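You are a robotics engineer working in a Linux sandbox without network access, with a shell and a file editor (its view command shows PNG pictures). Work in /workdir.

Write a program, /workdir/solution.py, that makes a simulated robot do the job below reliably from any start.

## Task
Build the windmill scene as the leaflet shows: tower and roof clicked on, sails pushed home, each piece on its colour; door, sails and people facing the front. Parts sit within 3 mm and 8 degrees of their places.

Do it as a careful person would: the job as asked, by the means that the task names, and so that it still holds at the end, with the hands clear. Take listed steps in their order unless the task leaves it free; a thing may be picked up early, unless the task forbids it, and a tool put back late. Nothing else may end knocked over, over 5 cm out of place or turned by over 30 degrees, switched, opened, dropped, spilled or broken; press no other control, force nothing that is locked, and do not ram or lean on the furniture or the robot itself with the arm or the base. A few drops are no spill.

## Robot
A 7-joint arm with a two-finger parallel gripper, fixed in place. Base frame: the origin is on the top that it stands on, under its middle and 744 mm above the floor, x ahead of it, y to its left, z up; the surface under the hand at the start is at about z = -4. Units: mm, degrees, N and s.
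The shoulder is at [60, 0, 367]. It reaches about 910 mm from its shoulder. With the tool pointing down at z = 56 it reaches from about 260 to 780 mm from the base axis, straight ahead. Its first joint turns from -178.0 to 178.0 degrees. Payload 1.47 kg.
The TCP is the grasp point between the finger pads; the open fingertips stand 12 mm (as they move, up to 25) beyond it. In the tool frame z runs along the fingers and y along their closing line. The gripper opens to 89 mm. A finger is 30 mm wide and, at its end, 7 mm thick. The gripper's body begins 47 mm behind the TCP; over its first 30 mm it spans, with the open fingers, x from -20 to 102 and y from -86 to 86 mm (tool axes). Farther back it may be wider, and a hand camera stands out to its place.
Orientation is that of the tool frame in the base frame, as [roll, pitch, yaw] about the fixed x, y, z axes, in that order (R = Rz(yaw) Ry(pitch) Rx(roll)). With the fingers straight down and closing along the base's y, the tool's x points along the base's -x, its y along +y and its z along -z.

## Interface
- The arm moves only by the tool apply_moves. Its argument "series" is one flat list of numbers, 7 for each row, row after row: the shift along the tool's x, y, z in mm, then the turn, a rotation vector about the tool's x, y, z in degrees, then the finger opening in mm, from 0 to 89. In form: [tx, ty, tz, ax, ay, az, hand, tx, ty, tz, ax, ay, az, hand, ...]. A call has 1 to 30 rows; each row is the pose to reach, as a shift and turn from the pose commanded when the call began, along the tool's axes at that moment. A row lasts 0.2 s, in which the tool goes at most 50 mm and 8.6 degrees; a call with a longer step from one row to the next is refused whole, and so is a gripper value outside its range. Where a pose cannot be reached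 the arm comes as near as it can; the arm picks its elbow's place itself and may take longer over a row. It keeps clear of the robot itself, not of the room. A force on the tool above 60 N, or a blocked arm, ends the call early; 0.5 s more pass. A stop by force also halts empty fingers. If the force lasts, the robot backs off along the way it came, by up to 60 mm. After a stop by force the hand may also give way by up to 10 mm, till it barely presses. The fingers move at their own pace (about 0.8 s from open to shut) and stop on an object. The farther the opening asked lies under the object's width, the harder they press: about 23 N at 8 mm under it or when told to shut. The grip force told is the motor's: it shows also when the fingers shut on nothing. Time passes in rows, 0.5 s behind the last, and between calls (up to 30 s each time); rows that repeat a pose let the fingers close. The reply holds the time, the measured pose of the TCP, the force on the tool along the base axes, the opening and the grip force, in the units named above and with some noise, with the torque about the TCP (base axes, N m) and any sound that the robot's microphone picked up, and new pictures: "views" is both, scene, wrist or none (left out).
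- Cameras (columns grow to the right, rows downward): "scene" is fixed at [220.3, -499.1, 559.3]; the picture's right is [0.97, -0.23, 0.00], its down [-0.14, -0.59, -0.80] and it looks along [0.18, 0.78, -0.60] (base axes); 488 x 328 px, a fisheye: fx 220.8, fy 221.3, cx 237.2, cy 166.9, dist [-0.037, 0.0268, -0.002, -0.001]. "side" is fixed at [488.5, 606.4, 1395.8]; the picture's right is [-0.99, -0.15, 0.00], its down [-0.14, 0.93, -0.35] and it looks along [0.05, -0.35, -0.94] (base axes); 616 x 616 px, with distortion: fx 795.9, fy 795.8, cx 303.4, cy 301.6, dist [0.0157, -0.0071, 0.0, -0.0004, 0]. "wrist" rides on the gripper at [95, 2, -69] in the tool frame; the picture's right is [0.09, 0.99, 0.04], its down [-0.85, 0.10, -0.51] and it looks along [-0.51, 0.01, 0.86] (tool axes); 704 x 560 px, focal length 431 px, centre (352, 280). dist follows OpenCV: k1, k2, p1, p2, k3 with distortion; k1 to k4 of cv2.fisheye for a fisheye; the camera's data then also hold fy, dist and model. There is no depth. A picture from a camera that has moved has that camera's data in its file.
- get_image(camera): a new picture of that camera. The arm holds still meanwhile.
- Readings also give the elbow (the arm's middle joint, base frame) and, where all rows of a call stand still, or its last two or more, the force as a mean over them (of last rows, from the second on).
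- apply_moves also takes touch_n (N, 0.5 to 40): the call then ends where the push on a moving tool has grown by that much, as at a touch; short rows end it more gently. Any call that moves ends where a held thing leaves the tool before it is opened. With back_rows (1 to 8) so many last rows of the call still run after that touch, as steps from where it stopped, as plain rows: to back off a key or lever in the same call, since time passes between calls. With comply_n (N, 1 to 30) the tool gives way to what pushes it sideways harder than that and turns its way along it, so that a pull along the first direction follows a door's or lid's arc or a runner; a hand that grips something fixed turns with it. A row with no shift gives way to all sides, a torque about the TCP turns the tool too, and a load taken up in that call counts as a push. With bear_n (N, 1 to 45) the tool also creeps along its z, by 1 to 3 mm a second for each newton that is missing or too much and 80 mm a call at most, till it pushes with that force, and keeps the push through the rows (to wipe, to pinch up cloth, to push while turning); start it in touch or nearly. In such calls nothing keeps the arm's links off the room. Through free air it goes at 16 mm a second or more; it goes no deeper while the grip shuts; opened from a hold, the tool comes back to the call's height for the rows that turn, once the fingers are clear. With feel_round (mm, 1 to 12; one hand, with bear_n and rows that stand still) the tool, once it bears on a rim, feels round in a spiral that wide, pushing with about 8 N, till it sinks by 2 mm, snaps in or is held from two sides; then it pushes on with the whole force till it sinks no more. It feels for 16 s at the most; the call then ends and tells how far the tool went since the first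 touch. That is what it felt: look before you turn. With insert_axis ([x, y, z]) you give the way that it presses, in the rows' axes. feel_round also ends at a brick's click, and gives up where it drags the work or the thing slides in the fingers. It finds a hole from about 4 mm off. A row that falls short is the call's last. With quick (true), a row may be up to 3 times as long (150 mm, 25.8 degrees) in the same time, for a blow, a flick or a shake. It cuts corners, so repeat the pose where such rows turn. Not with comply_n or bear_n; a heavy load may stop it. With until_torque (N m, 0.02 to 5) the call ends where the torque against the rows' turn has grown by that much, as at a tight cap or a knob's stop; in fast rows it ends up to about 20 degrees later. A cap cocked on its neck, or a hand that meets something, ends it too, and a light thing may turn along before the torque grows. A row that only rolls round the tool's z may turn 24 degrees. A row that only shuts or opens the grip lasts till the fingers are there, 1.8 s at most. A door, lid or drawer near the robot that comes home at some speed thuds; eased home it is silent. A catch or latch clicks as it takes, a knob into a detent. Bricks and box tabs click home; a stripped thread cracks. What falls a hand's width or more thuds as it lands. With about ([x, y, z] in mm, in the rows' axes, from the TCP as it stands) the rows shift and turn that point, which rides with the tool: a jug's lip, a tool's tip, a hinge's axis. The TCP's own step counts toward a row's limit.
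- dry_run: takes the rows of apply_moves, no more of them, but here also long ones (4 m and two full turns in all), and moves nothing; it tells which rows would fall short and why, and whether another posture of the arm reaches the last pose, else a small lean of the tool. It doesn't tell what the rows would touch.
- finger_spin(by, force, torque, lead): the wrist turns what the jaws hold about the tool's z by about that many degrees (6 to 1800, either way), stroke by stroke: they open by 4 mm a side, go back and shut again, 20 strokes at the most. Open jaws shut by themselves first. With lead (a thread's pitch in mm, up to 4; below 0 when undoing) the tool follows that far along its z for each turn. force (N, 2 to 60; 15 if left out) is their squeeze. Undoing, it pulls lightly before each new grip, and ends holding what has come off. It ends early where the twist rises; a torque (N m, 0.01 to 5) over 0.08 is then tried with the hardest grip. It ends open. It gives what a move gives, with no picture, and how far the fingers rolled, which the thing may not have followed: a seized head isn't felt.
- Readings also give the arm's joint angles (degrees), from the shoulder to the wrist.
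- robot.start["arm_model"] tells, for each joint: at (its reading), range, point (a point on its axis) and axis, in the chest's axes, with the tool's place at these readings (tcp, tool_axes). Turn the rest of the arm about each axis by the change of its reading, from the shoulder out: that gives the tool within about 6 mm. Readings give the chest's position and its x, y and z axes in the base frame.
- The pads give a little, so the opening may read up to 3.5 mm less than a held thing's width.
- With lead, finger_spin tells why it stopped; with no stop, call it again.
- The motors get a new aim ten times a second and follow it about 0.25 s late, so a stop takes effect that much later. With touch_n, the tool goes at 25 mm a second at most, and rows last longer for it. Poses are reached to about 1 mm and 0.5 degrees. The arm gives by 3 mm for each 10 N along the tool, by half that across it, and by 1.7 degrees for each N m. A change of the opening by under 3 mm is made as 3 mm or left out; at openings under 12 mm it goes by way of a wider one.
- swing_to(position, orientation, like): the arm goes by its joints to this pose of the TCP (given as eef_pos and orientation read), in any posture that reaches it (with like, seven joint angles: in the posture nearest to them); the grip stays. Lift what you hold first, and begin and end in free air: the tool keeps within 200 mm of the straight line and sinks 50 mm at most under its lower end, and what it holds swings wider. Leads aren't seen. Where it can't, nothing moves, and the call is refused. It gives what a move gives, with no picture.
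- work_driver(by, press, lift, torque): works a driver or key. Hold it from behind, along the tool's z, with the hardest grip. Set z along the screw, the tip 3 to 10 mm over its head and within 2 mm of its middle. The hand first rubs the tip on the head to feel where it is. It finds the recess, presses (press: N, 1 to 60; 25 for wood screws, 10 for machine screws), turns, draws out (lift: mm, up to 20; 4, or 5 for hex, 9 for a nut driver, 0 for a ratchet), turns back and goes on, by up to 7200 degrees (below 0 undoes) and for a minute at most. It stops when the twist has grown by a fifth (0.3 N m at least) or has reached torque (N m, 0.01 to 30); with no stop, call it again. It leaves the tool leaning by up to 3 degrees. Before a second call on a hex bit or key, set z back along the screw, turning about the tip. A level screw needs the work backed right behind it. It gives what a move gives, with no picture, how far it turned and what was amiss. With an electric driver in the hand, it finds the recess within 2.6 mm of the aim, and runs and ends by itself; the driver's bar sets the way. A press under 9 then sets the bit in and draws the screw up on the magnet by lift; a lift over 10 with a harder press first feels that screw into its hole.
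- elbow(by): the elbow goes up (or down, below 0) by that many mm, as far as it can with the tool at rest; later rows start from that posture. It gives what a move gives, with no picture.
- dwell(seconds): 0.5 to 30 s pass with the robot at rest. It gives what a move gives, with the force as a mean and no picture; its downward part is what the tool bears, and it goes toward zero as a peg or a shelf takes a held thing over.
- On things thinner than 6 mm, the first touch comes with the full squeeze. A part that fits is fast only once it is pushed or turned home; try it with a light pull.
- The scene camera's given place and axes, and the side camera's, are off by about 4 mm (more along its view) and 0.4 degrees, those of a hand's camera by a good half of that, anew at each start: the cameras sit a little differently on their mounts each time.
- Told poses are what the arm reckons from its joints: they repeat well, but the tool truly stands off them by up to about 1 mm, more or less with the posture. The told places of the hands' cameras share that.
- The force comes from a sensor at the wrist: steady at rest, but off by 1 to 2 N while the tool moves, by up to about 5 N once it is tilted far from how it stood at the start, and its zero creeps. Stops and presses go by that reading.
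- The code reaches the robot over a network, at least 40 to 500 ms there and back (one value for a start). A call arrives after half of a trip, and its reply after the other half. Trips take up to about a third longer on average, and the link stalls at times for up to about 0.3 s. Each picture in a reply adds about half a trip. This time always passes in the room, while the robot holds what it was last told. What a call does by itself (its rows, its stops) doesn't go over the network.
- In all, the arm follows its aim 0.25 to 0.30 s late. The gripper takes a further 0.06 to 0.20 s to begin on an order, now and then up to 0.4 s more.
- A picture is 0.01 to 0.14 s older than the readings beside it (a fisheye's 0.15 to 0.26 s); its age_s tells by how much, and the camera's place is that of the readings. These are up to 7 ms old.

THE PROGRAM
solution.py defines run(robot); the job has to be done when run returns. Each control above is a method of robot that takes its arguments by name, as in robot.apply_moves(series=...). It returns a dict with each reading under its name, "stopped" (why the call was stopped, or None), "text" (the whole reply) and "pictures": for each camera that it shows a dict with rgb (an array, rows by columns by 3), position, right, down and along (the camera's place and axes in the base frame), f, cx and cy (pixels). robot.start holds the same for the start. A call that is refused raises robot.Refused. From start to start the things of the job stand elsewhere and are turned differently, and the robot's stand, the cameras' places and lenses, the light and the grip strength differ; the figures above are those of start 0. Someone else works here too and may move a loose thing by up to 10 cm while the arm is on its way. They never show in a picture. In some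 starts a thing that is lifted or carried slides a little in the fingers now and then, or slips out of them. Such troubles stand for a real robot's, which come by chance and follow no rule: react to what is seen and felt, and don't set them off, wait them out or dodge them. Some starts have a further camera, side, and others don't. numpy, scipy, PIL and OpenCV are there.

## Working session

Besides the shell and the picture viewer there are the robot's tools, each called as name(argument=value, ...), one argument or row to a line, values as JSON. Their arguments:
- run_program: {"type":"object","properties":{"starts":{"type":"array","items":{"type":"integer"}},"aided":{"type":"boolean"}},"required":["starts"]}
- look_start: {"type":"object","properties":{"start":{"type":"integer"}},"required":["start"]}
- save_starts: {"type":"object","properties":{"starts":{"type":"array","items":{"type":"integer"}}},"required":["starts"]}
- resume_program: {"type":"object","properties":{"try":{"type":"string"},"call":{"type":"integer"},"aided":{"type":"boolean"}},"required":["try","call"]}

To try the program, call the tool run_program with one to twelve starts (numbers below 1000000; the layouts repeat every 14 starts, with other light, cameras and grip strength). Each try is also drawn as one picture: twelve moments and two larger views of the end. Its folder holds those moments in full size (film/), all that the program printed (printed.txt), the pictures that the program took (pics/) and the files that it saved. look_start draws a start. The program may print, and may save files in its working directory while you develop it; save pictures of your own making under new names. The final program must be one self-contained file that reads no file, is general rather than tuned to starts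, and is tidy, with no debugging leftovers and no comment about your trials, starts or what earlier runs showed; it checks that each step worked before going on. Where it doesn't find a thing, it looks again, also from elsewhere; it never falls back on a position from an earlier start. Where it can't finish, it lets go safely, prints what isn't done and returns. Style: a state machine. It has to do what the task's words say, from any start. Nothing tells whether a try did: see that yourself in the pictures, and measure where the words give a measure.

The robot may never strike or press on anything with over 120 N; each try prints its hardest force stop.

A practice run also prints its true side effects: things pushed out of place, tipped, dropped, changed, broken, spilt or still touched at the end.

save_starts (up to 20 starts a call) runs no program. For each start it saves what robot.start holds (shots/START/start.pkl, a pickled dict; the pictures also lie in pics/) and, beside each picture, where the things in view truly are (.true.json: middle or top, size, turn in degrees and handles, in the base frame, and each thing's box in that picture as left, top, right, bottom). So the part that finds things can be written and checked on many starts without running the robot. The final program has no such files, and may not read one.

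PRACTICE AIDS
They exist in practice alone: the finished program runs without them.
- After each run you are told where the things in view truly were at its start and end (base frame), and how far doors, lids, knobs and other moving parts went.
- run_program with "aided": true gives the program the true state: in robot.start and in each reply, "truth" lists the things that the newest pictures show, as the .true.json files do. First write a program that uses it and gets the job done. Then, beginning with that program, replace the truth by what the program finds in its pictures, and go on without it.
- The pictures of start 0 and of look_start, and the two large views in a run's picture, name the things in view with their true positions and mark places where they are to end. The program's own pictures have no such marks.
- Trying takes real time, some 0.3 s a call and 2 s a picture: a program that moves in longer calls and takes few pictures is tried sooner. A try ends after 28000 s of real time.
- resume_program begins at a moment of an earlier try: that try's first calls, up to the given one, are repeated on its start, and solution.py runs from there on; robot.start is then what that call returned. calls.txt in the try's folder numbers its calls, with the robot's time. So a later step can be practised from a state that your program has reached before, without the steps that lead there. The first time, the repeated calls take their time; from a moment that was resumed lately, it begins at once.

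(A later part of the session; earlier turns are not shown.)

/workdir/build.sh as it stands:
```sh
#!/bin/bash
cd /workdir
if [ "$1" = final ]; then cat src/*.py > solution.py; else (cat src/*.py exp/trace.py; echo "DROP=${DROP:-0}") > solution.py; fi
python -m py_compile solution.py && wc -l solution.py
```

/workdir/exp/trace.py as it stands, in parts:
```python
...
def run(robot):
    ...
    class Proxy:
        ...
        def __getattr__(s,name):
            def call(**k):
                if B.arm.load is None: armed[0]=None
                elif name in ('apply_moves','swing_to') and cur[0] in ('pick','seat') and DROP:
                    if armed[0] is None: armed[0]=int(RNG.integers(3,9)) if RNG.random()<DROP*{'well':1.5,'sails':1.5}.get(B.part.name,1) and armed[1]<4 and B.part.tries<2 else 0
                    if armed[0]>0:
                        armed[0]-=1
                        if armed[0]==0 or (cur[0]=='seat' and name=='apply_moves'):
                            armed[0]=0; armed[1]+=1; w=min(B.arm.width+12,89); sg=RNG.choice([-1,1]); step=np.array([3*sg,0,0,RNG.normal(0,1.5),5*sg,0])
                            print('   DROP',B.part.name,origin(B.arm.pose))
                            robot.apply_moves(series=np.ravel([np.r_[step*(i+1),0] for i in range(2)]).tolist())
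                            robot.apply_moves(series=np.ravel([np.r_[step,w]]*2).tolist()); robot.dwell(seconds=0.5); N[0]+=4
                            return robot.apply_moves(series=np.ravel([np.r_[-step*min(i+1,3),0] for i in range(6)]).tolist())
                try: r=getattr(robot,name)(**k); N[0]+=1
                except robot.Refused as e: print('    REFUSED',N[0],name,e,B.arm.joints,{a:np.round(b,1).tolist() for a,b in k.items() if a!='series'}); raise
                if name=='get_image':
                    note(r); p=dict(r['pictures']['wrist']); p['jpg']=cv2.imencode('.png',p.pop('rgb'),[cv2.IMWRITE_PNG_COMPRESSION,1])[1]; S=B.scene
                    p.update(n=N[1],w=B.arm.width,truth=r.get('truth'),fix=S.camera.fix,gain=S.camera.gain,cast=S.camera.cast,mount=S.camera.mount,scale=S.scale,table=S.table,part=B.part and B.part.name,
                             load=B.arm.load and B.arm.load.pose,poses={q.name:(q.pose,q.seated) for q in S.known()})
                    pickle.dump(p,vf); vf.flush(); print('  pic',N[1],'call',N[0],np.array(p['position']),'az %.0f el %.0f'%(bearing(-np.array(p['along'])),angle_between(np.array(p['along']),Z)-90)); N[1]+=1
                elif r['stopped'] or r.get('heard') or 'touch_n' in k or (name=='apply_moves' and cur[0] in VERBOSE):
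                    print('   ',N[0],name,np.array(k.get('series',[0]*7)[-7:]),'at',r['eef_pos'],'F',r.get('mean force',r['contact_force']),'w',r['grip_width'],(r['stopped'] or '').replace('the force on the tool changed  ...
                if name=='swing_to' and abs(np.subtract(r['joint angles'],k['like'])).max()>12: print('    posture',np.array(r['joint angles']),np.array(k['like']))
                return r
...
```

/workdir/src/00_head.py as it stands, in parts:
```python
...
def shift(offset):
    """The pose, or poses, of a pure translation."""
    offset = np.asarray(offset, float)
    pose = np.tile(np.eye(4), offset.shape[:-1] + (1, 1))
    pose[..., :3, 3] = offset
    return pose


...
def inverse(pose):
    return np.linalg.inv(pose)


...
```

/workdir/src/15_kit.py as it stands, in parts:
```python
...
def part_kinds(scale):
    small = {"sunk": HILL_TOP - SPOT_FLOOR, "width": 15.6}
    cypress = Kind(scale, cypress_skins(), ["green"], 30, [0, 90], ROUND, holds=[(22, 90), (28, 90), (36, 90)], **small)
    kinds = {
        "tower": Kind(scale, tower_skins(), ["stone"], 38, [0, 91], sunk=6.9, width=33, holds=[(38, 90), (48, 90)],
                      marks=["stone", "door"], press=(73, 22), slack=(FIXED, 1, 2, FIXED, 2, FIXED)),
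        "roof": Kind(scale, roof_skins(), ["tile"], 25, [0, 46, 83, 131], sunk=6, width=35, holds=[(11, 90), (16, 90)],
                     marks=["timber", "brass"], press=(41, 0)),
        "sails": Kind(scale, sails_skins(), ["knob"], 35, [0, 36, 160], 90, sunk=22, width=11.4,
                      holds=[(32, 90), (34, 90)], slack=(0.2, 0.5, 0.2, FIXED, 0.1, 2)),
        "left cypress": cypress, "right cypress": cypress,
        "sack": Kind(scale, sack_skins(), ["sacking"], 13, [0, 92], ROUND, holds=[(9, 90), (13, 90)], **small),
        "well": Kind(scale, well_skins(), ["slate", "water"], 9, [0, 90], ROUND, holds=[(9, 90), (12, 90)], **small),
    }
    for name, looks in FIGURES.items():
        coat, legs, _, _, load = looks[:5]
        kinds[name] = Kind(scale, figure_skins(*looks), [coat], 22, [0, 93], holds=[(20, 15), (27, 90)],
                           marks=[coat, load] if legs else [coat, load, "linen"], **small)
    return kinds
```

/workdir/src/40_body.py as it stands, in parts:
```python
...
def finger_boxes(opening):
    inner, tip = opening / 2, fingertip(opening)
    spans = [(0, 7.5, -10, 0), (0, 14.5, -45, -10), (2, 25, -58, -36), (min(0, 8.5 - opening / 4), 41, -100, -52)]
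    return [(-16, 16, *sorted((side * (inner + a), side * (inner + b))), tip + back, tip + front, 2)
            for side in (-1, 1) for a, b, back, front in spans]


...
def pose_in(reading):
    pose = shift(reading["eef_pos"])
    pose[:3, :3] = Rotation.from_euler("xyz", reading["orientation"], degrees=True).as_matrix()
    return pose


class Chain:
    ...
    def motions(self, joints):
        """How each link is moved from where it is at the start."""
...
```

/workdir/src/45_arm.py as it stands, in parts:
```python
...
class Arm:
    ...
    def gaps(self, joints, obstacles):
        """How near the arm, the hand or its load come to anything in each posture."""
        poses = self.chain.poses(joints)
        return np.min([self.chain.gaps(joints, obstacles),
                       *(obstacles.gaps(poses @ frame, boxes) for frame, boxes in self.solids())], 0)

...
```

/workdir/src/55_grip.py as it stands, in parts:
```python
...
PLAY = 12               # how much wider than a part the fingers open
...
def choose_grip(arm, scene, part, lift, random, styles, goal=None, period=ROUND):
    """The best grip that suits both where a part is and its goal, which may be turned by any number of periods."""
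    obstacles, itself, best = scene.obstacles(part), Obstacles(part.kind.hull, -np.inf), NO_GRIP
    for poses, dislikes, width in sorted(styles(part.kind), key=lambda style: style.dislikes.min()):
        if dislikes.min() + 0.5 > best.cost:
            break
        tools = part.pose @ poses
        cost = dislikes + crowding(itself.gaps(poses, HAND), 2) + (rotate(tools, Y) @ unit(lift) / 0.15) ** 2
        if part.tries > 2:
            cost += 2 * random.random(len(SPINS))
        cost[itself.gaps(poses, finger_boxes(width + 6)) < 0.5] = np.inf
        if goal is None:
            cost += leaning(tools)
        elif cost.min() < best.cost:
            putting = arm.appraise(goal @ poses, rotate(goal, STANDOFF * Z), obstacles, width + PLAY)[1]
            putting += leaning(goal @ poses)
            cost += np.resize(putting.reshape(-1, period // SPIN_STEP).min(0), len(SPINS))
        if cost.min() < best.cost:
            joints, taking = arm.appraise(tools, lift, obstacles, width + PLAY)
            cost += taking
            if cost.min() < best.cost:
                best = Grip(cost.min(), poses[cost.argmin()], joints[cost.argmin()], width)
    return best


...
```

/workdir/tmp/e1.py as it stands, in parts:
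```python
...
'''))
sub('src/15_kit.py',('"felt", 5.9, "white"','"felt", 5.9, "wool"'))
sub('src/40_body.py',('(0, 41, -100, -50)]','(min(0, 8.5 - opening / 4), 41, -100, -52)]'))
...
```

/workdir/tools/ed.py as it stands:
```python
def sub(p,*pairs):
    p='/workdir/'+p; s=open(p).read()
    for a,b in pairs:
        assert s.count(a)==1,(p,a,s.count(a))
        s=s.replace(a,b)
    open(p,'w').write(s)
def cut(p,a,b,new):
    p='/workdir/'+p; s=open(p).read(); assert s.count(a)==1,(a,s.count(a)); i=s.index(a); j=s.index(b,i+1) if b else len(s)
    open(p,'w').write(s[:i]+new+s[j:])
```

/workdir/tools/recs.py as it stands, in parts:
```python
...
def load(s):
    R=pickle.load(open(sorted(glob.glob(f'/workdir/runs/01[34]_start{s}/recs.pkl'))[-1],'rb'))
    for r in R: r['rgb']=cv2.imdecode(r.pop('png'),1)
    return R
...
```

```bash
cd /workdir && python - <<'E'
import sys; sys.path.insert(0,'tools')
from ed import sub
sub('src/15_kit.py',('[0, 36, 160], 90, sunk=22','[0, 36, 78, 160], 90, sunk=22'))
E
./build.sh; sed -n 277,348p runs/031_start56/log.txt | cut -c1-200 | grep -vE "^  pic" | head -60
```

```text
2307 solution.py
== INSPECT sails call 315 t 404 cpu 44
   search sails 2 True [0.54, 0.54, 0.32, 0.29] [861.1 234.5  70.3]  ERR [-0.8  0.4  0.1] yaw -0.0 tilt 71.6/72
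== PICK sails call 323 t 415 cpu 45
   grip none
   grip none
   MAKESHIFT 105 cost 17
   confirm_place sails 1 q 0.47 [ 0.1 -0.5  0. ] [-0.  0. -0.]  ERR [-0.7 -0.1  0.1] yaw -0.0 tilt 71.6/72
    328 apply_moves [ 40.7 -27.8  58.5   0.    0.   -0.   33.1] at [827.8, 259.3, 123.7] F [0.5, 1.3, 1.2] w 32.7 stopped in row 9: touc 
SETBACK pick: the way was not free: stopped in row 9: the force on the tool changed by as much as was asked; the commanded pose now lies on the row's line, as far along as the tool got
== RECOVER sails call 328 t 430 cpu 52
== INSPECT sails call 329 t 431 cpu 52
   search sails 2 True [0.56, 0.37, 0.27, 0.24] [858.1 231.9  70. ]  ERR [-0.5  1.1 -0.2] yaw 0.3 tilt 71.5/72
== PICK sails call 336 t 439 cpu 53
   grip none
   grip none
   MAKESHIFT 105 cost 16
   confirm_place sails 1 q 0.46 [ 0.1 -0.7  0. ] [-0.  0. -0.]  ERR [-0.5  0.4 -0.2] yaw 0.3 tilt 71.5/72
    341 apply_moves [ 40.8 -27.9  58.4   0.    0.   -0.   33.1] at [823.5, 254.7, 123.9] F [0.7, 1.1, 1.3] w 32.7 stopped in row 9: touc 
SETBACK pick: the way was not free: stopped in row 9: the force on the tool changed by as much as was asked; the commanded pose now lies on the row's line, as far along as the tool got
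== RECOVER sails call 341 t 453 cpu 60
== INSPECT sails call 342 t 454 cpu 60
   search sails 2 True [0.55, 0.54, 0.24, 0.24] [855.  228.   70.2]  ERR [-0.2  0.6 -0.1] yaw 0.3 tilt 71.4/72
== PICK sails call 349 t 462 cpu 61
   grip none
   grip none
   MAKESHIFT 105 cost 16
   confirm_place sails 1 q 0.58 [-0.1  0.1  0. ] [-0. -0. -0.]  ERR [-0.2  0.7 -0.1] yaw 0.3 tilt 71.4/72
    354 apply_moves [-40.9  27.8  58.3  -0.   -0.    0.   33.1] at [818.8, 249.7, 122.9] F [0.4, 0.8, 0.0] w 33.1 stopped in row 8: touc 
SETBACK pick: the way was not free: stopped in row 8: the force on the tool changed by as much as was asked; the commanded pose now lies on the row's line, as far along as the tool got
== RECOVER sails call 354 t 477 cpu 68
== INSPECT sails call 355 t 478 cpu 68
   search sails 2 True [0.57, 0.57, 0.26, 0.25] [854.2 224.3  70. ]  ERR [-0.7  0.  -0.3] yaw -0.2 tilt 71.3/71
== PICK sails call 362 t 486 cpu 69
   grip none
   grip none
   MAKESHIFT 105 cost 13
   confirm_place sails 1 q 0.44 [ 0.3 -0.1  0. ] [-0.  0. -0.]  ERR [-0.4 -0.  -0.3] yaw -0.2 tilt 71.3/71
    367 apply_moves [42.3 -9.5 63.  -0.  -0.  -0.  33.1] at [820.6, 249.5, 126.5] F [-0.3, 0.5, 0.3] w 33.1 stopped in row 9: touc 
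SETBACK pick: the way was not free: stopped in row 9: the force on the tool changed by as much as was asked; the commanded pose now lies on the row's line, as far along as the tool got
== RECOVER sails call 367 t 500 cpu 76
== INSPECT sails call 368 t 501 cpu 76
   search sails 2 True [0.56, 0.56, 0.29, 0.27] [854.  224.5  70.1]  ERR [-0.6  0.6 -0.2] yaw -0.3 tilt 71.5/72
== PICK sails call 376 t 509 cpu 77
   grip none
   grip none
   MAKESHIFT 120 cost 13
   confirm_place sails 1 q 0.59 [-0. -0.  0.] [-0. -0. -0.]  ERR [-0.6  0.6 -0.2] yaw -0.3 tilt 71.5/72
    381 apply_moves [-57.    9.5  50.1   0.   -0.   -0.   33.1] at [818.1, 252.9, 73.7] F [-0.22, 0.54, 0.1] w 32.7  
   gripped 16.3 of 21.1
== PARK sails call 384 t 528 cpu 83
   measure_load sails 1 q 0.42 [-0.  -0.1  0.7] [ 0.  -0.  -1.4]  ERR [-0.5  0.4  0.3] yaw 0.4 tilt 71.6/72
   measure_load sails 1 q 0.26 [-8.  -0.1  0.1] [ 0.5 -4.   2.1]  ERR [-2.7  2.4  0.9] yaw 4.6 tilt 88.3/72
   PARKED tilt 160 [ 306.  -264.7   76.9]
    391 apply_moves [32.1 -0.1 38.4 -0.   0.  -0.   0. ] at [289.2, -281.3, 102.5] F [0.2, 0.81, -0.91] w 8.7  
    392 apply_moves [35.3 -0.1 42.2 -0.   0.  -0.   0. ] at [288.6, -281.4, 66.8] F [-0.1, 0.8, -0.3] w 8.7 stopped in row 22: tou 
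== INSPECT sails call 394 t 543 cpu 84
```

```bash
cd /workdir && python - <<'E'
import sys; sys.path.insert(0,'tools')
from ed import sub
sub('src/55_grip.py',('''        cost[itself.gaps(poses, finger_boxes(width + 6)) < 0.5] = np.inf
''','''        for share in (0, 0.3, 0.6):
            nearing = inverse(part.pose) @ shift(share * lift) @ tools
            cost[itself.gaps(nearing, finger_boxes(width + (PLAY if share else PLAY / 2))) < 0.5] = np.inf
'''))
E
./build.sh; sed -n 325,330p runs/031_start56/calls.txt | cut -c1-120; sed -n 210,216p runs/031_start56/calls.txt | cut -c1-120
```

```text
2309 solution.py
325 553.5 s swing_to
326 553.7 s get_image
327 555.1 s apply_moves
328 557.5 s apply_moves
329 558.8 s apply_moves
330 560.3 s swing_to
210 368.5 s apply_moves
211 370.2 s dwell
212 371.7 s apply_moves
213 374.3 s swing_to
214 375.9 s swing_to
215 378.2 s swing_to
216 379.8 s swing_to
```

resume_program(
  try="031_start56",
  call=315,
  aided=true,
)

```text
start 56: the program ran to its end; ended at 542 s after 20 calls; force stops 0; side effects: none; picture: runs/032_start56/film.png
truly, at the start (base frame, mm): plaster hill middle [598.0, 98.0, 9.0], turned -137.0 degrees; sail cross middle [844.0, 283.0, 44.0], turned 41.0 degrees; clay cypress middle [428.0, -306.0, 57.0], turned -134.0 degrees; clay cypress middle [387.0, -175.0, 57.0], turned -144.0 degrees; brown shepherd figure middle [601.0, -93.0, 35.0], turned 136.0 degrees; red drummer figure middle [171.0, -75.0, 35.0], turned -166.0 degrees; clay well middle [402.0, 190.0, 13.0], turned 133.0 degrees; clay sack middle [432.0, -157.0, 21.0], turned 162.0 degrees; white miller figure middle [444.0, -77.0, 35.0], turned -90.0 degrees; purple lavender seller figure middle [504.0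, 199.0, 35.0], turned 127.0 degrees; blue water carrier figure middle [450.0, 278.0, 35.0], turned 103.0 degrees; mill tower middle [573.0, 319.0, 27.0], turned -135.0 degrees; mill roof middle [507.0, 424.0, 34.0], turned 27.0 degrees; leaflet middle [759.0, -130.0, 136.0], turned -138.0 degrees
truly, at the end (base frame, mm): plaster hill middle [598.0, 98.0, 9.0], turned -137.0 degrees; sail cross middle [845.0, 252.0, 62.0], turned 41.0 degrees; clay cypress middle [428.0, -306.0, 57.0], turned -134.0 degrees; clay cypress middle [387.0, -175.0, 57.0], turned -144.0 degrees; brown shepherd figure middle [601.0, -93.0, 35.0], turned 136.0 degrees; red drummer figure middle [171.0, -75.0, 35.0], turned -166.0 degrees; clay well middle [402.0, 190.0, 13.0], turned 133.0 degrees; clay sack middle [432.0, -157.0, 21.0], turned 162.0 degrees; white miller figure middle [444.0, -77.0, 35.0], turned -90.0 degrees; purple lavender seller figure middle [504.0, 199.0, 35.0], turned 127.0 degrees; blue water carrier figure middle [450.0, 278.0, 35.0], turned 103.0 degrees; mill tower middle [673.0, 117.0, 77.0], turned -137.0 degrees; mill roof middle [673.0, 117.0, 170.0], turned -137.0 degrees
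```

```bash
cd /workdir && cut -c1-220 runs/032_start56/log.txt | head -50; cat src/50_eye.py
```

```text
== MAP None call 0 t 0 cpu 1
    posture [-86.2  22.8 -65.   84.5  21.1  85.3 132.4] [-42.  -18.9 -15.1 125.1  -5.7  72.8 158.9]
    posture [-109.8   44.   -66.2   69.2   35.    97.3  134.4] [-48.1   3.  -36.6 105.2   8.9  77.8 146.4]
    posture [-110.6   42.4  -72.7   78.4   29.8   96.5  137.7] [-59.9  13.6 -37.2  97.6  15.8  83.8 147.4]
    posture [-112.6   41.5  -76.6   79.6   26.1   95.6  137.2] [-60.3  12.8 -40.5 102.2  13.2  83.4 149.1]
SETBACK map: the arm finds no way
== RECOVER None call 5 t 4 cpu 1
== MAP None call 5 t 4 cpu 1
   no route 1 [ -64.8   36.1 -114.3  114.    17.9   89.7  136.4] [156.9 -12.7   5.3 127.6   1.2  65.  163.6]
    REFUSED 6 swing_to it found no way there; nothing moved [ -64.8   36.1 -114.3  114.    17.9   89.7  136.4] {'position': [-455.6, 59.4, 493.4], 'orientation': [-158.2, -10.8, 19.8], 'like': [-31.9, 23.9, -84.4, 117.4,
    REFUSED 6 swing_to it found no way there; nothing moved [ -64.8   36.1 -114.3  114.    17.9   89.7  136.4] {'position': [-357.7, 296.4, 547.1], 'orientation': [-159.9, -5.2, -7.3], 'like': [-48.3, 30.0, -99.3, 115.7,
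    REFUSED 6 swing_to it found no way there; nothing moved [ -64.8   36.1 -114.3  114.    17.9   89.7  136.4] {'position': [-267.0, 388.2, 571.2], 'orientation': [-161.7, -2.1, -20.4], 'like': [-56.6, 33.0, -106.8, 114.
    REFUSED 6 swing_to it found no way there; nothing moved [ -64.8   36.1 -114.3  114.    17.9   89.7  136.4] {'position': [-213.6, 424.7, 582.2], 'orientation': [-162.9, -0.5, -26.9], 'like': [-60.7, 34.6, -110.6, 114.
SETBACK map: the arm finds no way
== RECOVER None call 6 t 6 cpu 1
== MAP None call 6 t 6 cpu 1
   no route 2 [ -65.1   35.9 -114.   113.8   17.9   89.9  136.4] [169.9 -12.7   5.3 127.6   1.2  65.  163.6]
    REFUSED 7 swing_to it found no way there; nothing moved [ -65.1   35.9 -114.   113.8   17.9   89.9  136.4] {'position': [-458.5, 29.6, 492.5], 'orientation': [-158.3, -11.0, 23.1], 'like': [-28.9, 23.7, -84.2, 117.3,
    REFUSED 7 swing_to it found no way there; nothing moved [ -65.1   35.9 -114.   113.8   17.9   89.9  136.4] {'position': [-366.7, 284.1, 546.1], 'orientation': [-159.9, -5.5, -5.7], 'like': [-47.0, 29.8, -99.1, 115.5,
    REFUSED 7 swing_to it found no way there; nothing moved [ -65.1   35.9 -114.   113.8   17.9   89.9  136.4] {'position': [-273.3, 383.4, 570.3], 'orientation': [-161.7, -2.4, -19.6], 'like': [-56.0, 32.9, -106.5, 114.
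    REFUSED 7 swing_to it found no way there; nothing moved [ -65.1   35.9 -114.   113.8   17.9   89.9  136.4] {'position': [-217.6, 422.7, 581.4], 'orientation': [-162.8, -0.8, -26.5], 'like': [-60.6, 34.4, -110.3, 114.
SETBACK map: the arm finds no way
== RECOVER None call 7 t 8 cpu 2
== MAP None call 7 t 8 cpu 2
== FINISH None call 7 t 8 cpu 2
    posture [-163.2   60.4  -67.2   21.    34.5  114.8  139.8] [-65.1  16.4 -57.  109.9   8.9  83.5 136.4]
    REFUSED 8 swing_to it found no way there; nothing moved [-163.2   60.4  -67.2   21.    34.5  114.8  139.8] {'position': [-597.8, 125.6, 463.3], 'orientation': [-179.7, -4.5, 8.2], 'like': [-114.2, 28.7, -33.6, 63.5, 
    REFUSED 8 swing_to it found no way there; nothing moved [-163.2   60.4  -67.2   21.    34.5  114.8  139.8] {'position': [-469.8, 388.8, 562.7], 'orientation': [-172.3, 1.7, -21.5], 'like': [-138.7, 44.6, -50.4, 42.2,
    REFUSED 8 swing_to it found no way there; nothing moved [-163.2   60.4  -67.2   21.    34.5  114.8  139.8] {'position': [-390.4, 464.3, 621.7], 'orientation': [-166.5, 5.4, -32.6], 'like': [-150.9, 52.5, -58.8, 31.6,
    REFUSED 8 swing_to it found no way there; nothing moved [-163.2   60.4  -67.2   21.    34.5  114.8  139.8] {'position': [-354.0, 489.4, 650.5], 'orientation': [-162.9, 7.0, -37.2], 'like': [-157.1, 56.4, -63.0, 26.3,
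finish: the arm finds no way
Not done: hill.
END calls [8, 0] t 10 cpu 2

# ---------------------------------------------------------------- looking

Outlook = namedtuple("Outlook", "distances elevations")
CLOSE = Outlook((180, 260), (32, 56))
OVERHEAD = Outlook((260, 320), (60, 84))
ACROSS = Outlook((270, 330), (35, 47))
DETAIL = Outlook((170, 210), (50, 70))


def survey_poses(shoulder, offset):
    """Two arcs of tool poses high over the table: one looks inward, the other outward."""
    arcs = [(azimuth, 400, 10, 0) for azimuth in range(-100, 101, 40)]
    arcs += [(azimuth, 470, 0, 150) for azimuth in range(95, -116, -30)]
    azimuth, radius, tilt, spin = np.transpose(arcs)
    return (shift([*shoulder[:2], 380]) @ turn(Z, azimuth + offset) @ shift(np.outer(radius, X))
            @ turn(Y, -tilt) @ turn(X, 180) @ turn(Z, spin))


def viewpoints(target, outlook):
    """Camera poses that look at a place from all round."""
    azimuth, elevation, distance, roll = lattice((0, 340, 20), (*outlook.elevations, 12), (*outlook.distances, 40),
                                                 (-90, 210, 60)).T
    return shift(target) @ turn(Z, azimuth) @ turn(Y, -90 - elevation) @ shift(np.outer(-distance, Z)) @ turn(Z, roll)


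def blocked(ways, points):
    """Which lines of sight from the origin pass close by any of the points."""
    points = np.float32(points[norm(points) < 220][::3])
    along = points @ np.float32(unit(ways)).T
    return ((along > 12) & (dot(points, points)[:, None] - along ** 2 < 14 ** 2)).any(0)


class Eye:
    """Carries the wrist camera to where it sees what is asked for."""

    def __init__(self, arm, scene):
        self.arm, self.scene = arm, scene

    def snap(self):
        view = View(self.scene.camera, self.arm.robot.get_image(camera="wrist")["pictures"]["wrist"], self.arm.width)
        if self.scene.parts:
            self.scene.watch(view)
        return view

    def survey(self, offset):
        """Views of the whole table."""
        arm, obstacles, views = self.arm, self.scene.obstacles(), []
        poses = survey_poses(arm.chain.shoulder, offset)
        for pose, joints, cost in zip(poses, *arm.appraise(poses, 0 * Z, obstacles, WIDE_OPEN, 15)):
            if cost < np.inf and arm.travel(pose, joints, obstacles):
                arm.set_fingers(WIDE_OPEN)
                views.append(self.snap())
        if not views:
            raise Setback("the arm finds no way over the table")
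        return views

    def look(self, target, part, outlook, earlier, side=None):
        """A list of one more view of a place, unlike the earlier ones and best from the given side; or of none."""
        arm, obstacles = self.arm, self.scene.obstacles()
        eyes = viewpoints(target, outlook)
        tools, ways = eyes @ inverse(self.scene.camera.mount), origin(eyes) - target
        dislike = leaning(tools) + norm(ways) / 80 + 8 * blocked(ways, self.scene.points(part) - target)
        for view in earlier:
            dislike += 9 * np.exp(-(angle_between(ways, origin(view.pose) - target) / 45) ** 2)
        if side is not None:
            dislike += abs(wrap(bearing(ways) - side)) / 15
        if outlook is CLOSE:
            dislike -= angle_between(ways, Z) / 12
        joints, cost = np.zeros((len(tools), 7)), np.full(len(tools), np.inf)
        for some in np.array_split(np.argsort(dislike), 12):
            if dislike[some[0]] + 2 < cost.min():
                joints[some], effort = arm.appraise(tools[some], 0 * Z, obstacles, WIDE_OPEN, 20)
                cost[some] = dislike[some] + effort + abs(joints[some] - arm.joints).max(1) / 150
        for best in np.argsort(cost)[:8]:
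            if cost[best] < np.inf and arm.travel(tools[best], joints[best], obstacles):
                arm.set_fingers(WIDE_OPEN)
                return [self.snap()]
        return []
```

```bash
cd /workdir && sed -n 60,171p src/40_body.py
```

```text
    def __init__(self, points, table):
        points = np.resize(np.float32(points), (1, 2 ** int(np.ceil(np.log2(len(points)))), 3))
        while points.shape[1] > 32:
            widest = np.ptp(points, axis=1).argmax(1)
            order = np.take_along_axis(points, widest[:, None, None], 2).argsort(1)
            points = np.take_along_axis(points, order, 1).reshape(2 * len(points), -1, 3)
        self.points, self.table = points, table
        self.middles = (points.max(1) + points.min(1)) / 2
        self.radii = norm(points - self.middles[:, None]).max(1)

    def gaps(self, poses, boxes):
        """How near a link's boxes come to anything, for each of the link's poses."""
        poses, boxes = np.float32(poses), np.float32(boxes)
        if len(poses) > 100:
            return np.concatenate([self.gaps(some, boxes) for some in np.array_split(poses, 2)])
        gaps = np.minimum(lowest(poses, boxes) - self.table, FAR)
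        axes, places = poses[:, :3, :3], origin(poses)[:, None]
        middles = (self.middles - places) @ axes
        whole = np.where([1, 0, 1, 0, 1, 0, 1], boxes.min(0), boxes.max(0))
        pose, bundle = np.nonzero(box_gaps(middles, whole) - self.radii < gaps[:, None])
        rough = box_gaps(middles[pose, bundle][:, None], boxes)
        np.minimum.at(gaps, pose, rough.min(1) + self.radii[bundle])
        pair, box = np.nonzero(rough - self.radii[bundle, None] < gaps[pose, None])
        pose, bundle = pose[pair], bundle[pair]
        fine = box_gaps((self.points[bundle] - places[pose]) @ axes[pose], boxes[box, None])
        np.minimum.at(gaps, pose, fine.min(1))
        return gaps


def pose_in(reading):
    pose = shift(reading["eef_pos"])
    pose[:3, :3] = Rotation.from_euler("xyz", reading["orientation"], degrees=True).as_matrix()
    return pose


class Chain:
    """The arm's joints.  Every method takes and gives many postures or poses at once."""

    def __init__(self, start):
        model = start["arm_model"]
        self.at, self.limits = np.array(model["at"]), np.array(model["range"]).T
        self.shoulder = np.add(model["point"][0], start["chest position"])
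        self.points = np.add(model["point"], start["chest position"])
        self.axes = unit(model["axis"])
        self.crosses = np.cross(np.eye(3), self.axes[:, None])
        self.tool = pose_in(start)
        self.links = [(joint, self.frame(*axes), boxes) for joint, axes, boxes in
                      [(2, (2, 3, 2), UPPER_ARM), (4, (5, 5, 4), FOREARM), (5, (5, 5, 6), WRIST)]]

    def frame(self, point, y, z):
        frame = shift(self.points[point])
        frame[:3, :3] = np.stack([np.cross(self.axes[y], self.axes[z]), self.axes[y], self.axes[z]], 1)
        return frame

    def motions(self, joints):
        """How each link is moved from where it is at the start."""
        angle = np.radians(joints - self.at)[..., None, None]
        own = np.tile(np.eye(4), angle.shape)
        own[..., :3, :3] += np.sin(angle) * self.crosses + (1 - np.cos(angle)) * (self.crosses @ self.crosses)
        own[..., :3, 3] = self.points - np.einsum("njab,jb->nja", own[..., :3, :3], self.points)
        for joint in range(1, 7):
            own[:, joint] = own[:, joint - 1] @ own[:, joint]
        return own

    def poses(self, joints):
        return self.motions(joints)[:, 6] @ self.tool

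    def jacobians(self, joints):
        """The tool's poses, and how the joints move it; 5 mm count as much as a degree."""
        motions = self.motions(joints)
        tool = motions[:, 6] @ self.tool
        axes = np.einsum("njab,jb->nja", motions[..., :3, :3], self.axes)
        points = np.einsum("njab,jb->nja", motions[..., :3, :3], self.points) + origin(motions)
        sweep = np.radians(np.cross(axes, origin(tool)[:, None] - points)) / 5
        return tool, np.concatenate([sweep, axes], 2).swapaxes(1, 2)

    def plain_postures(self, goals):
        """First guesses: the arm in one plane, elbow up, with its last joint turned to suit."""
        joints = np.tile([0.0, 10, 0, 115, 0, 45, 0], (len(goals), 1))
        joints[:, 0] = bearing(origin(goals) - 150 * goals[:, :3, 2] - self.shoulder)
        tool = self.poses(joints)
        tool = swivel(tool[:, :3, 2], goals[:, :3, 2]) @ tool
        joints[:, 6] = turn_of(inverse(tool) @ goals)[:, 2]
        return joints

    def solve(self, goals, like=None, rounds=20):
        """Postures that come as near as they can to the goals, and how awkward each is (infinite if short)."""
        joints = self.plain_postures(goals) if like is None else np.array(like, float)
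        for left in range(rounds, -1, -1):
            tool, jacobian = self.jacobians(joints)
            error = np.hstack([(origin(goals) - origin(tool)) / 5, turn_of(goals @ inverse(tool))])
            square = jacobian @ jacobian.swapaxes(1, 2)
            if left:
                wish = -joints * [0, 0, 0.5, 0, 0.25, 0, 0]
                wish[:, 6] = np.clip(joints[:, 6], -155, 155) - joints[:, 6]
                wish *= like is None and left > 4
                rest = error - np.einsum("nij,nj->ni", jacobian, wish)
                step = wish + (np.linalg.solve(square + 2e-3 * np.eye(6), rest[..., None]) * jacobian).sum(1)
                joints += step / np.maximum(1, abs(step).max(1, keepdims=True) / 20)
                if like is None:
                    joints[:, 6] = wrap(joints[:, 6])
                joints[:, 3] = np.maximum(joints[:, 3], 27)
        slack = np.minimum(joints - self.limits[0], self.limits[1] - joints).min(1)
        agility = np.sqrt(abs(np.linalg.eigvalsh(square)[:, 0]))
        strain = (8 / np.maximum(slack, 1)) ** 2 + (0.1 / (agility + 1e-3)) ** 2 + (joints[:, 2] / 60) ** 2
        return joints, np.where((norm(error) < 0.15) & (slack > 3), strain, np.inf)

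    def gaps(self, joints, obstacles):
        """How near the arm's links come to anything in each posture."""
        motions = self.motions(joints)
        return np.min([obstacles.gaps(motions[:, joint] @ frame, boxes) for joint, frame, boxes in self.links], 0)
```

```bash
cd /workdir && python - <<'E'
import pickle,glob,numpy as np
for f in sorted(glob.glob('shots/*/start.pkl'))[::4]:
    s=pickle.load(open(f,'rb')); print(f, np.abs(np.array(s['chest axes'])-np.eye(3)).max(), np.abs(np.subtract(s['arm_model']['at'],s['joint angles'])).max(), s['chest position'])
import sys; sys.path.insert(0,'tools')
from ed import sub
sub('src/40_body.py',('''        self.tool = pose_in(start)
''','''        self.tool = inverse(self.motions(np.array([start["joint angles"]]))[0, 6]) @ pose_in(start)
'''),('"""How each link is moved from where it is at the start."""','"""How each link is moved from where the model has it."""'))
E
./build.sh
```

```text
shots/0/start.pkl 0.0005 0.030000000000001137 [0.1, 0.0, 366.9]
shots/1001/start.pkl 0.0005 0.04999999999999982 [-0.0, -0.0, 366.9]
shots/14/start.pkl 0.0005 0.05000000000000426 [0.0, 0.1, 366.9]
shots/18/start.pkl 0.0003 0.04999999999999716 [0.0, -0.0, 367.1]
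shots/21/start.pkl 0.0005 0.05000000000001137 [-0.0, -0.1, 367.0]
shots/25/start.pkl 0.0003 0.040000000000000036 [-0.1, 0.0, 367.0]
shots/29/start.pkl 0.0004 0.050000000000000044 [0.0, 0.1, 367.0]
shots/4/start.pkl 0.0003 0.04999999999999993 [-0.1, -0.1, 366.9]
shots/8/start.pkl 0.0 0.03999999999999915 [0.2, 0.0, 367.0]
2309 solution.py
```

resume_program(
  try="031_start56",
  call=315,
  aided=true,
)

```text
start 56: the program ran to its end; ended at 6034 s after 3076 calls; force stops 2, the hardest at 187 N; side effects: none; picture: runs/033_start56/film.png
truly, at the start (base frame, mm): plaster hill middle [598.0, 98.0, 9.0], turned -137.0 degrees; sail cross middle [844.0, 283.0, 44.0], turned 41.0 degrees; clay cypress middle [428.0, -306.0, 57.0], turned -134.0 degrees; clay cypress middle [387.0, -175.0, 57.0], turned -144.0 degrees; brown shepherd figure middle [601.0, -93.0, 35.0], turned 136.0 degrees; red drummer figure middle [171.0, -75.0, 35.0], turned -166.0 degrees; clay well middle [402.0, 190.0, 13.0], turned 133.0 degrees; clay sack middle [432.0, -157.0, 21.0], turned 162.0 degrees; white miller figure middle [444.0, -77.0, 35.0], turned -90.0 degrees; purple lavender seller figure middle [504.0, 199.0, 35.0], turned 127.0 degrees; blue water carrier figure middle [450.0, 278.0, 35.0], turned 103.0 degrees; mill tower middle [573.0, 319.0, 27.0], turned -135.0 degrees; mill roof middle [507.0, 424.0, 34.0], turned 27.0 degrees; leaflet middle [759.0, -130.0, 136.0], turned -138.0 degrees
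truly, at the end (base frame, mm): plaster hill middle [754.0, 238.0, 9.0], turned -137.0 degrees; sail cross middle [920.0, 185.0, 62.0], turned -5.0 degrees; clay cypress middle [428.0, -306.0, 57.0], turned -134.0 degrees; clay cypress middle [387.0, -175.0, 57.0], turned -144.0 degrees; brown shepherd figure middle [601.0, -93.0, 35.0], turned 136.0 degrees; red drummer figure middle [171.0, -75.0, 35.0], turned -166.0 degrees; clay well middle [402.0, 190.0, 13.0], turned 133.0 degrees; clay sack middle [432.0, -157.0, 21.0], turned 162.0 degrees; white miller figure middle [444.0, -77.0, 35.0], turned -90.0 degrees; purple lavender seller figure middle [481.0, 224.0, 35.0], turned 135.0 degrees; blue water carrier figure middle [450.0, 278.0, 35.0], turned 103.0 degrees; mill tower middle [829.0, 257.0, 77.0], turned -137.0 degrees; mill roof middle [829.0, 257.0, 170.0], turned -137.0 degrees
```

```bash
cd /workdir; grep -vE "^  pic" runs/033_start56/log.txt | cut -c1-200 | head -70; grep -nE "60 N|blocked|above" runs/033_start56/log.txt | cut -c1-300 | head
```

```text
== MAP None call 0 t 0 cpu 1
    posture [ 25.3  -1.4 -19.8 109.7  -0.7  71.8 150.6] [  5.   -1.6   0.  110.   -0.1  71.6 150. ]
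    posture [-36.6  -1.8 -18.  110.1  -0.5  71.5 150.4] [-55.   -1.6   0.  110.   -0.1  71.6 150. ]
    posture [-88.7  -1.8 -25.7 110.   -0.9  71.6 150.8] [-115.    -1.6    0.   110.    -0.1   71.6  150. ]
   hill 0.56 scale 1.845 [598.   98.6  -1.2] -136.5 fix [-1.   0.1 -0.7] [ 0.1 -0.4  0.2]
   search tower 12 False [0.26, 0.26, 0.25, 0.24] False 
   search tower 12 False [0.32, 0.31, 0.28, 0.27] False 
   search roof 12 False [] False 
   search sails 12 False [0.22, 0.21, 0.21, 0.21] False 
   search left cypress 12 False [] False 
   search right cypress 12 False [] False 
   search drummer 12 False [] False 
   search shepherd 12 False [0.19, 0.19, 0.19, 0.18] False 
   search sack 12 False [] False 
   search well 12 False [0.37, 0.37, 0.31, 0.3] False 
   search water carrier 12 False [] False 
   search lavender seller 12 False [] False 
   search miller 12 False [0.19, 0.17, 0.16, 0.16] False 
   hill 0.28 scale 1.849 [596.   98.7  -2.7] -136.1 fix [-0.7  0.5  0.2] [ 0.2 -0.1 -0. ]
== SEARCH tower call 33 t 43 cpu 9
    posture [ 26.5  -1.9 -17.  110.3  -0.6  71.3 150.7] [  9.1  -1.6   0.  110.   -0.1  71.6 150. ]
    posture [-27.8  -1.7 -23.  109.9  -0.5  71.6 150.2] [-50.9  -1.6   0.  110.   -0.1  71.6 150. ]
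    posture [-85.8  -1.7 -25.  109.9  -0.7  71.7 150.4] [-110.9   -1.6    0.   110.    -0.1   71.6  150. ]
   search tower 12 False [0.45, 0.33, 0.3, 0.3] False 
   search tower 4 False [] False 
   search roof 12 False [] False 
   search roof 4 False [] False 
   search sails 12 False [0.22, 0.21, 0.21, 0.2] False 
   search sails 4 False [] False 
   search left cypress 12 False [] False 
   search left cypress 4 False [] False 
   search right cypress 12 False [] False 
   search right cypress 4 False [] False 
   search drummer 12 False [] False 
   search drummer 4 False [] False 
   search shepherd 12 False [0.2, 0.2, 0.19, 0.19] False 
   search shepherd 4 False [] False 
   search sack 12 False [0.22, 0.22, 0.2, 0.2] False 
   search sack 4 False [] False 
   search well 12 False [0.32, 0.3, 0.28, 0.26] False 
   search well 4 False [] False 
   search water carrier 12 False [] False 
   search water carrier 4 False [] False 
   search lavender seller 12 False [] False 
   search lavender seller 4 False [] False 
   search miller 12 False [0.19, 0.18, 0.18, 0.17] False 
   search miller 4 False [] False 
== SEARCH tower call 166 t 217 cpu 21
    posture [ 18.6  -1.7 -20.2 110.1  -0.5  71.5 150.4] [ -1.9  -1.6   0.  110.   -0.1  71.6 150. ]
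    posture [-44.5  -1.7 -17.5 110.   -0.2  71.7 150. ] [-61.9  -1.6   0.  110.   -0.1  71.6 150. ]
    posture [-95.9  -1.8 -25.4 110.1  -0.8  71.6 150.5] [-121.9   -1.6    0.   110.    -0.1   71.6  150. ]
   search tower 12 False [0.47, 0.24, 0.23, 0.22] False 
   search tower 4 False [] False 
   search roof 12 False [] False 
   search roof 4 False [] False 
   search sails 12 False [0.23, 0.22, 0.22, 0.22] False 
   search sails 4 False [] False 
   search left cypress 12 False [] False 
   search left cypress 4 False [] False 
   search right cypress 12 False [] False 
   search right cypress 4 False [] False 
   search drummer 12 False [] False 
   search drummer 4 False [] False 
   search shepherd 12 False [0.2, 0.2, 0.19, 0.19] False 
   search shepherd 4 False [] False 
   search sack 12 False [] False 
   search sack 4 False [] False 
   search well 12 False [0.37, 0.35, 0.34, 0.34] False 
   search well 4 False [] False 
   search water carrier 12 False [] False 
```

View /workdir/runs/033_start56/film.png

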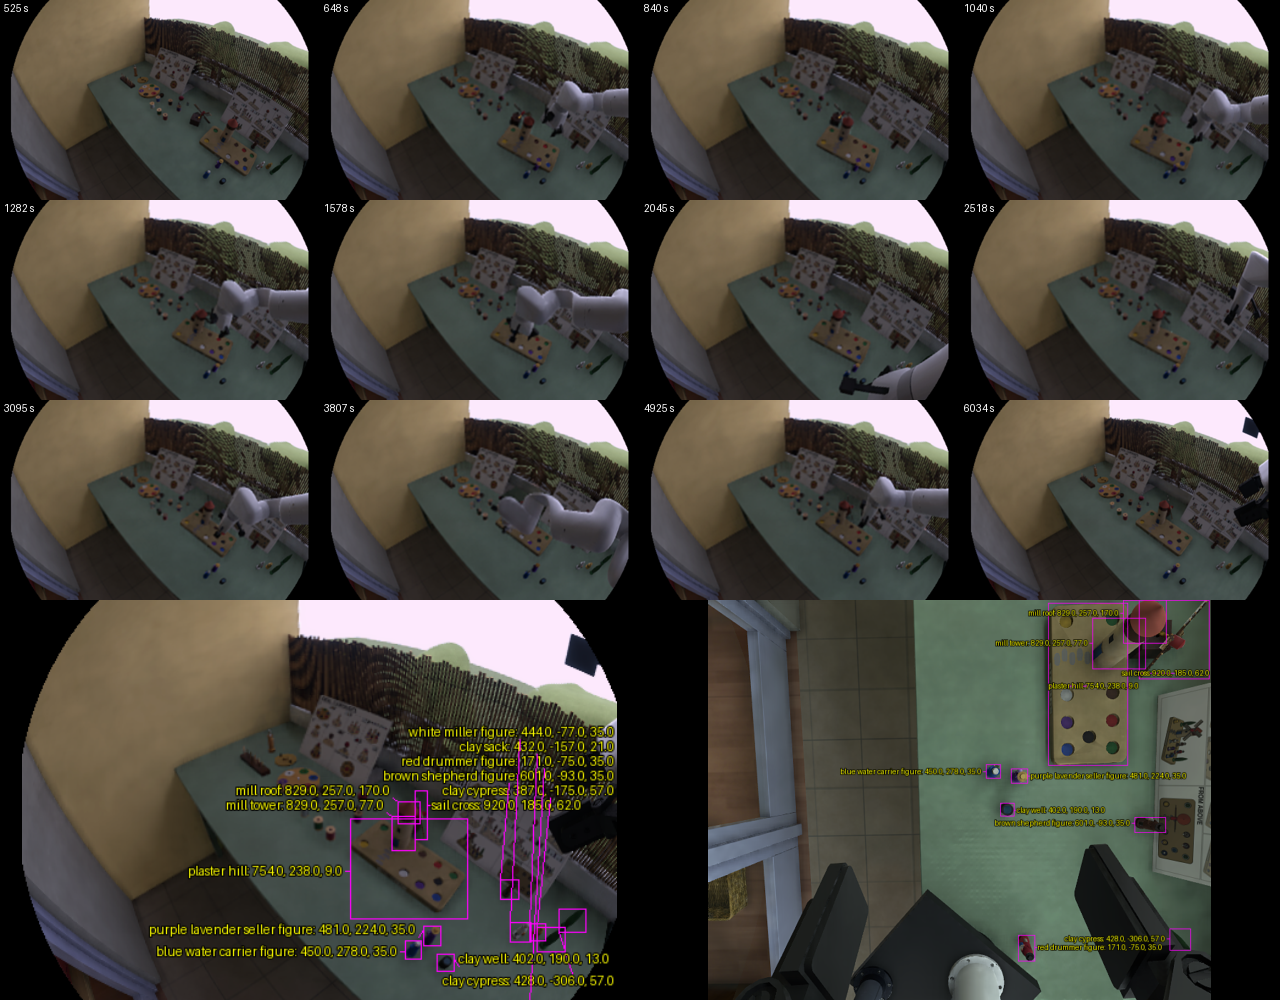

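```bash
cd /workdir; python - <<'E'
import pickle,numpy as np
for r in ('031_start56','033_start56'):
    f=open(f'runs/{r}/views.pkl','rb')
    for i in range(16):
        p=pickle.load(f)
    print(r,p['gain'],p['cast'],p['scale'],p['table'])
E
grep -nE "SETBACK|force|block" runs/033_start56/log.txt | cut -c1-230 | head -40; grep -c "" runs/033_start56/log.txt; grep -n "search.*True" runs/033_start56/log.txt | cut -c1-160 | head -20; grep -E "^ *(314|315) " runs/031_start56/calls.txt; grep -E "call 31[345] " runs/031_start56/log.txt
```

```text
031_start56 [0.91092746 0.90476277 1.00723998] [ 0.02670983 -0.00668625  0.08943349] 1.8432117874241924 -1.7005835929877848
033_start56 [1.52638104 1.39623973 1.26962933] [ 0.20155805  0.04484585 -0.08927686] 1.84919340005177 -2.721362516942745
1114:    1601 swing_to [0 0 0 0 0 0 0] at [394.3, -477.9, 416.5] F [-0.9, 0.6, -0.5] w 88.9 the force on the tool passed its limit at 187 N (the readings are from after the stop); the commanded pose is now the measured one 
1116:SETBACK search: the force on the tool passed its limit at 187 N (the readings are from after the stop); the commanded pose is now the measured one
1143:    1640 swing_to [0 0 0 0 0 0 0] at [394.0, -478.2, 416.4] F [0.1, 0.3, 0.1] w 88.9 the force on the tool passed its limit at 154 N (the readings are from after the stop); the commanded pose is now the measured one 
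1145:SETBACK search: the force on the tool passed its limit at 154 N (the readings are from after the stop); the commanded pose is now the measured one
2149
495:   search tower 12 True [0.44, 0.43, 0.43, 0.36] [-205.9 -205.4   48.6]  ERR [-954.  -510.4  -28.9] yaw 84.7 tilt 85.0/0
880:   search right cypress 4 True [0.5, 0.42, 0.39, 0.38] [ 254.  -448.2   16.6]  ERR [-175.5 -145.7  -38.3] yaw 0.0 tilt 61.5/0
1163:   search tower 12 True [0.45, 0.45, 0.43, 0.43] [-241.6 -203.7   23.5]  ERR [-1063.6  -446.9   -53.9] yaw 91.5 tilt 86.2/0
314 525.2 s swing_to
315 525.4 s get_image
  pic 91 call 313 [ 151.5 -383.1  446.1] az 140 el 56
  pic 92 call 315 [ -52.9 -377.7  446.9] az 110 el 56
== INSPECT sails call 315 t 404 cpu 44
```

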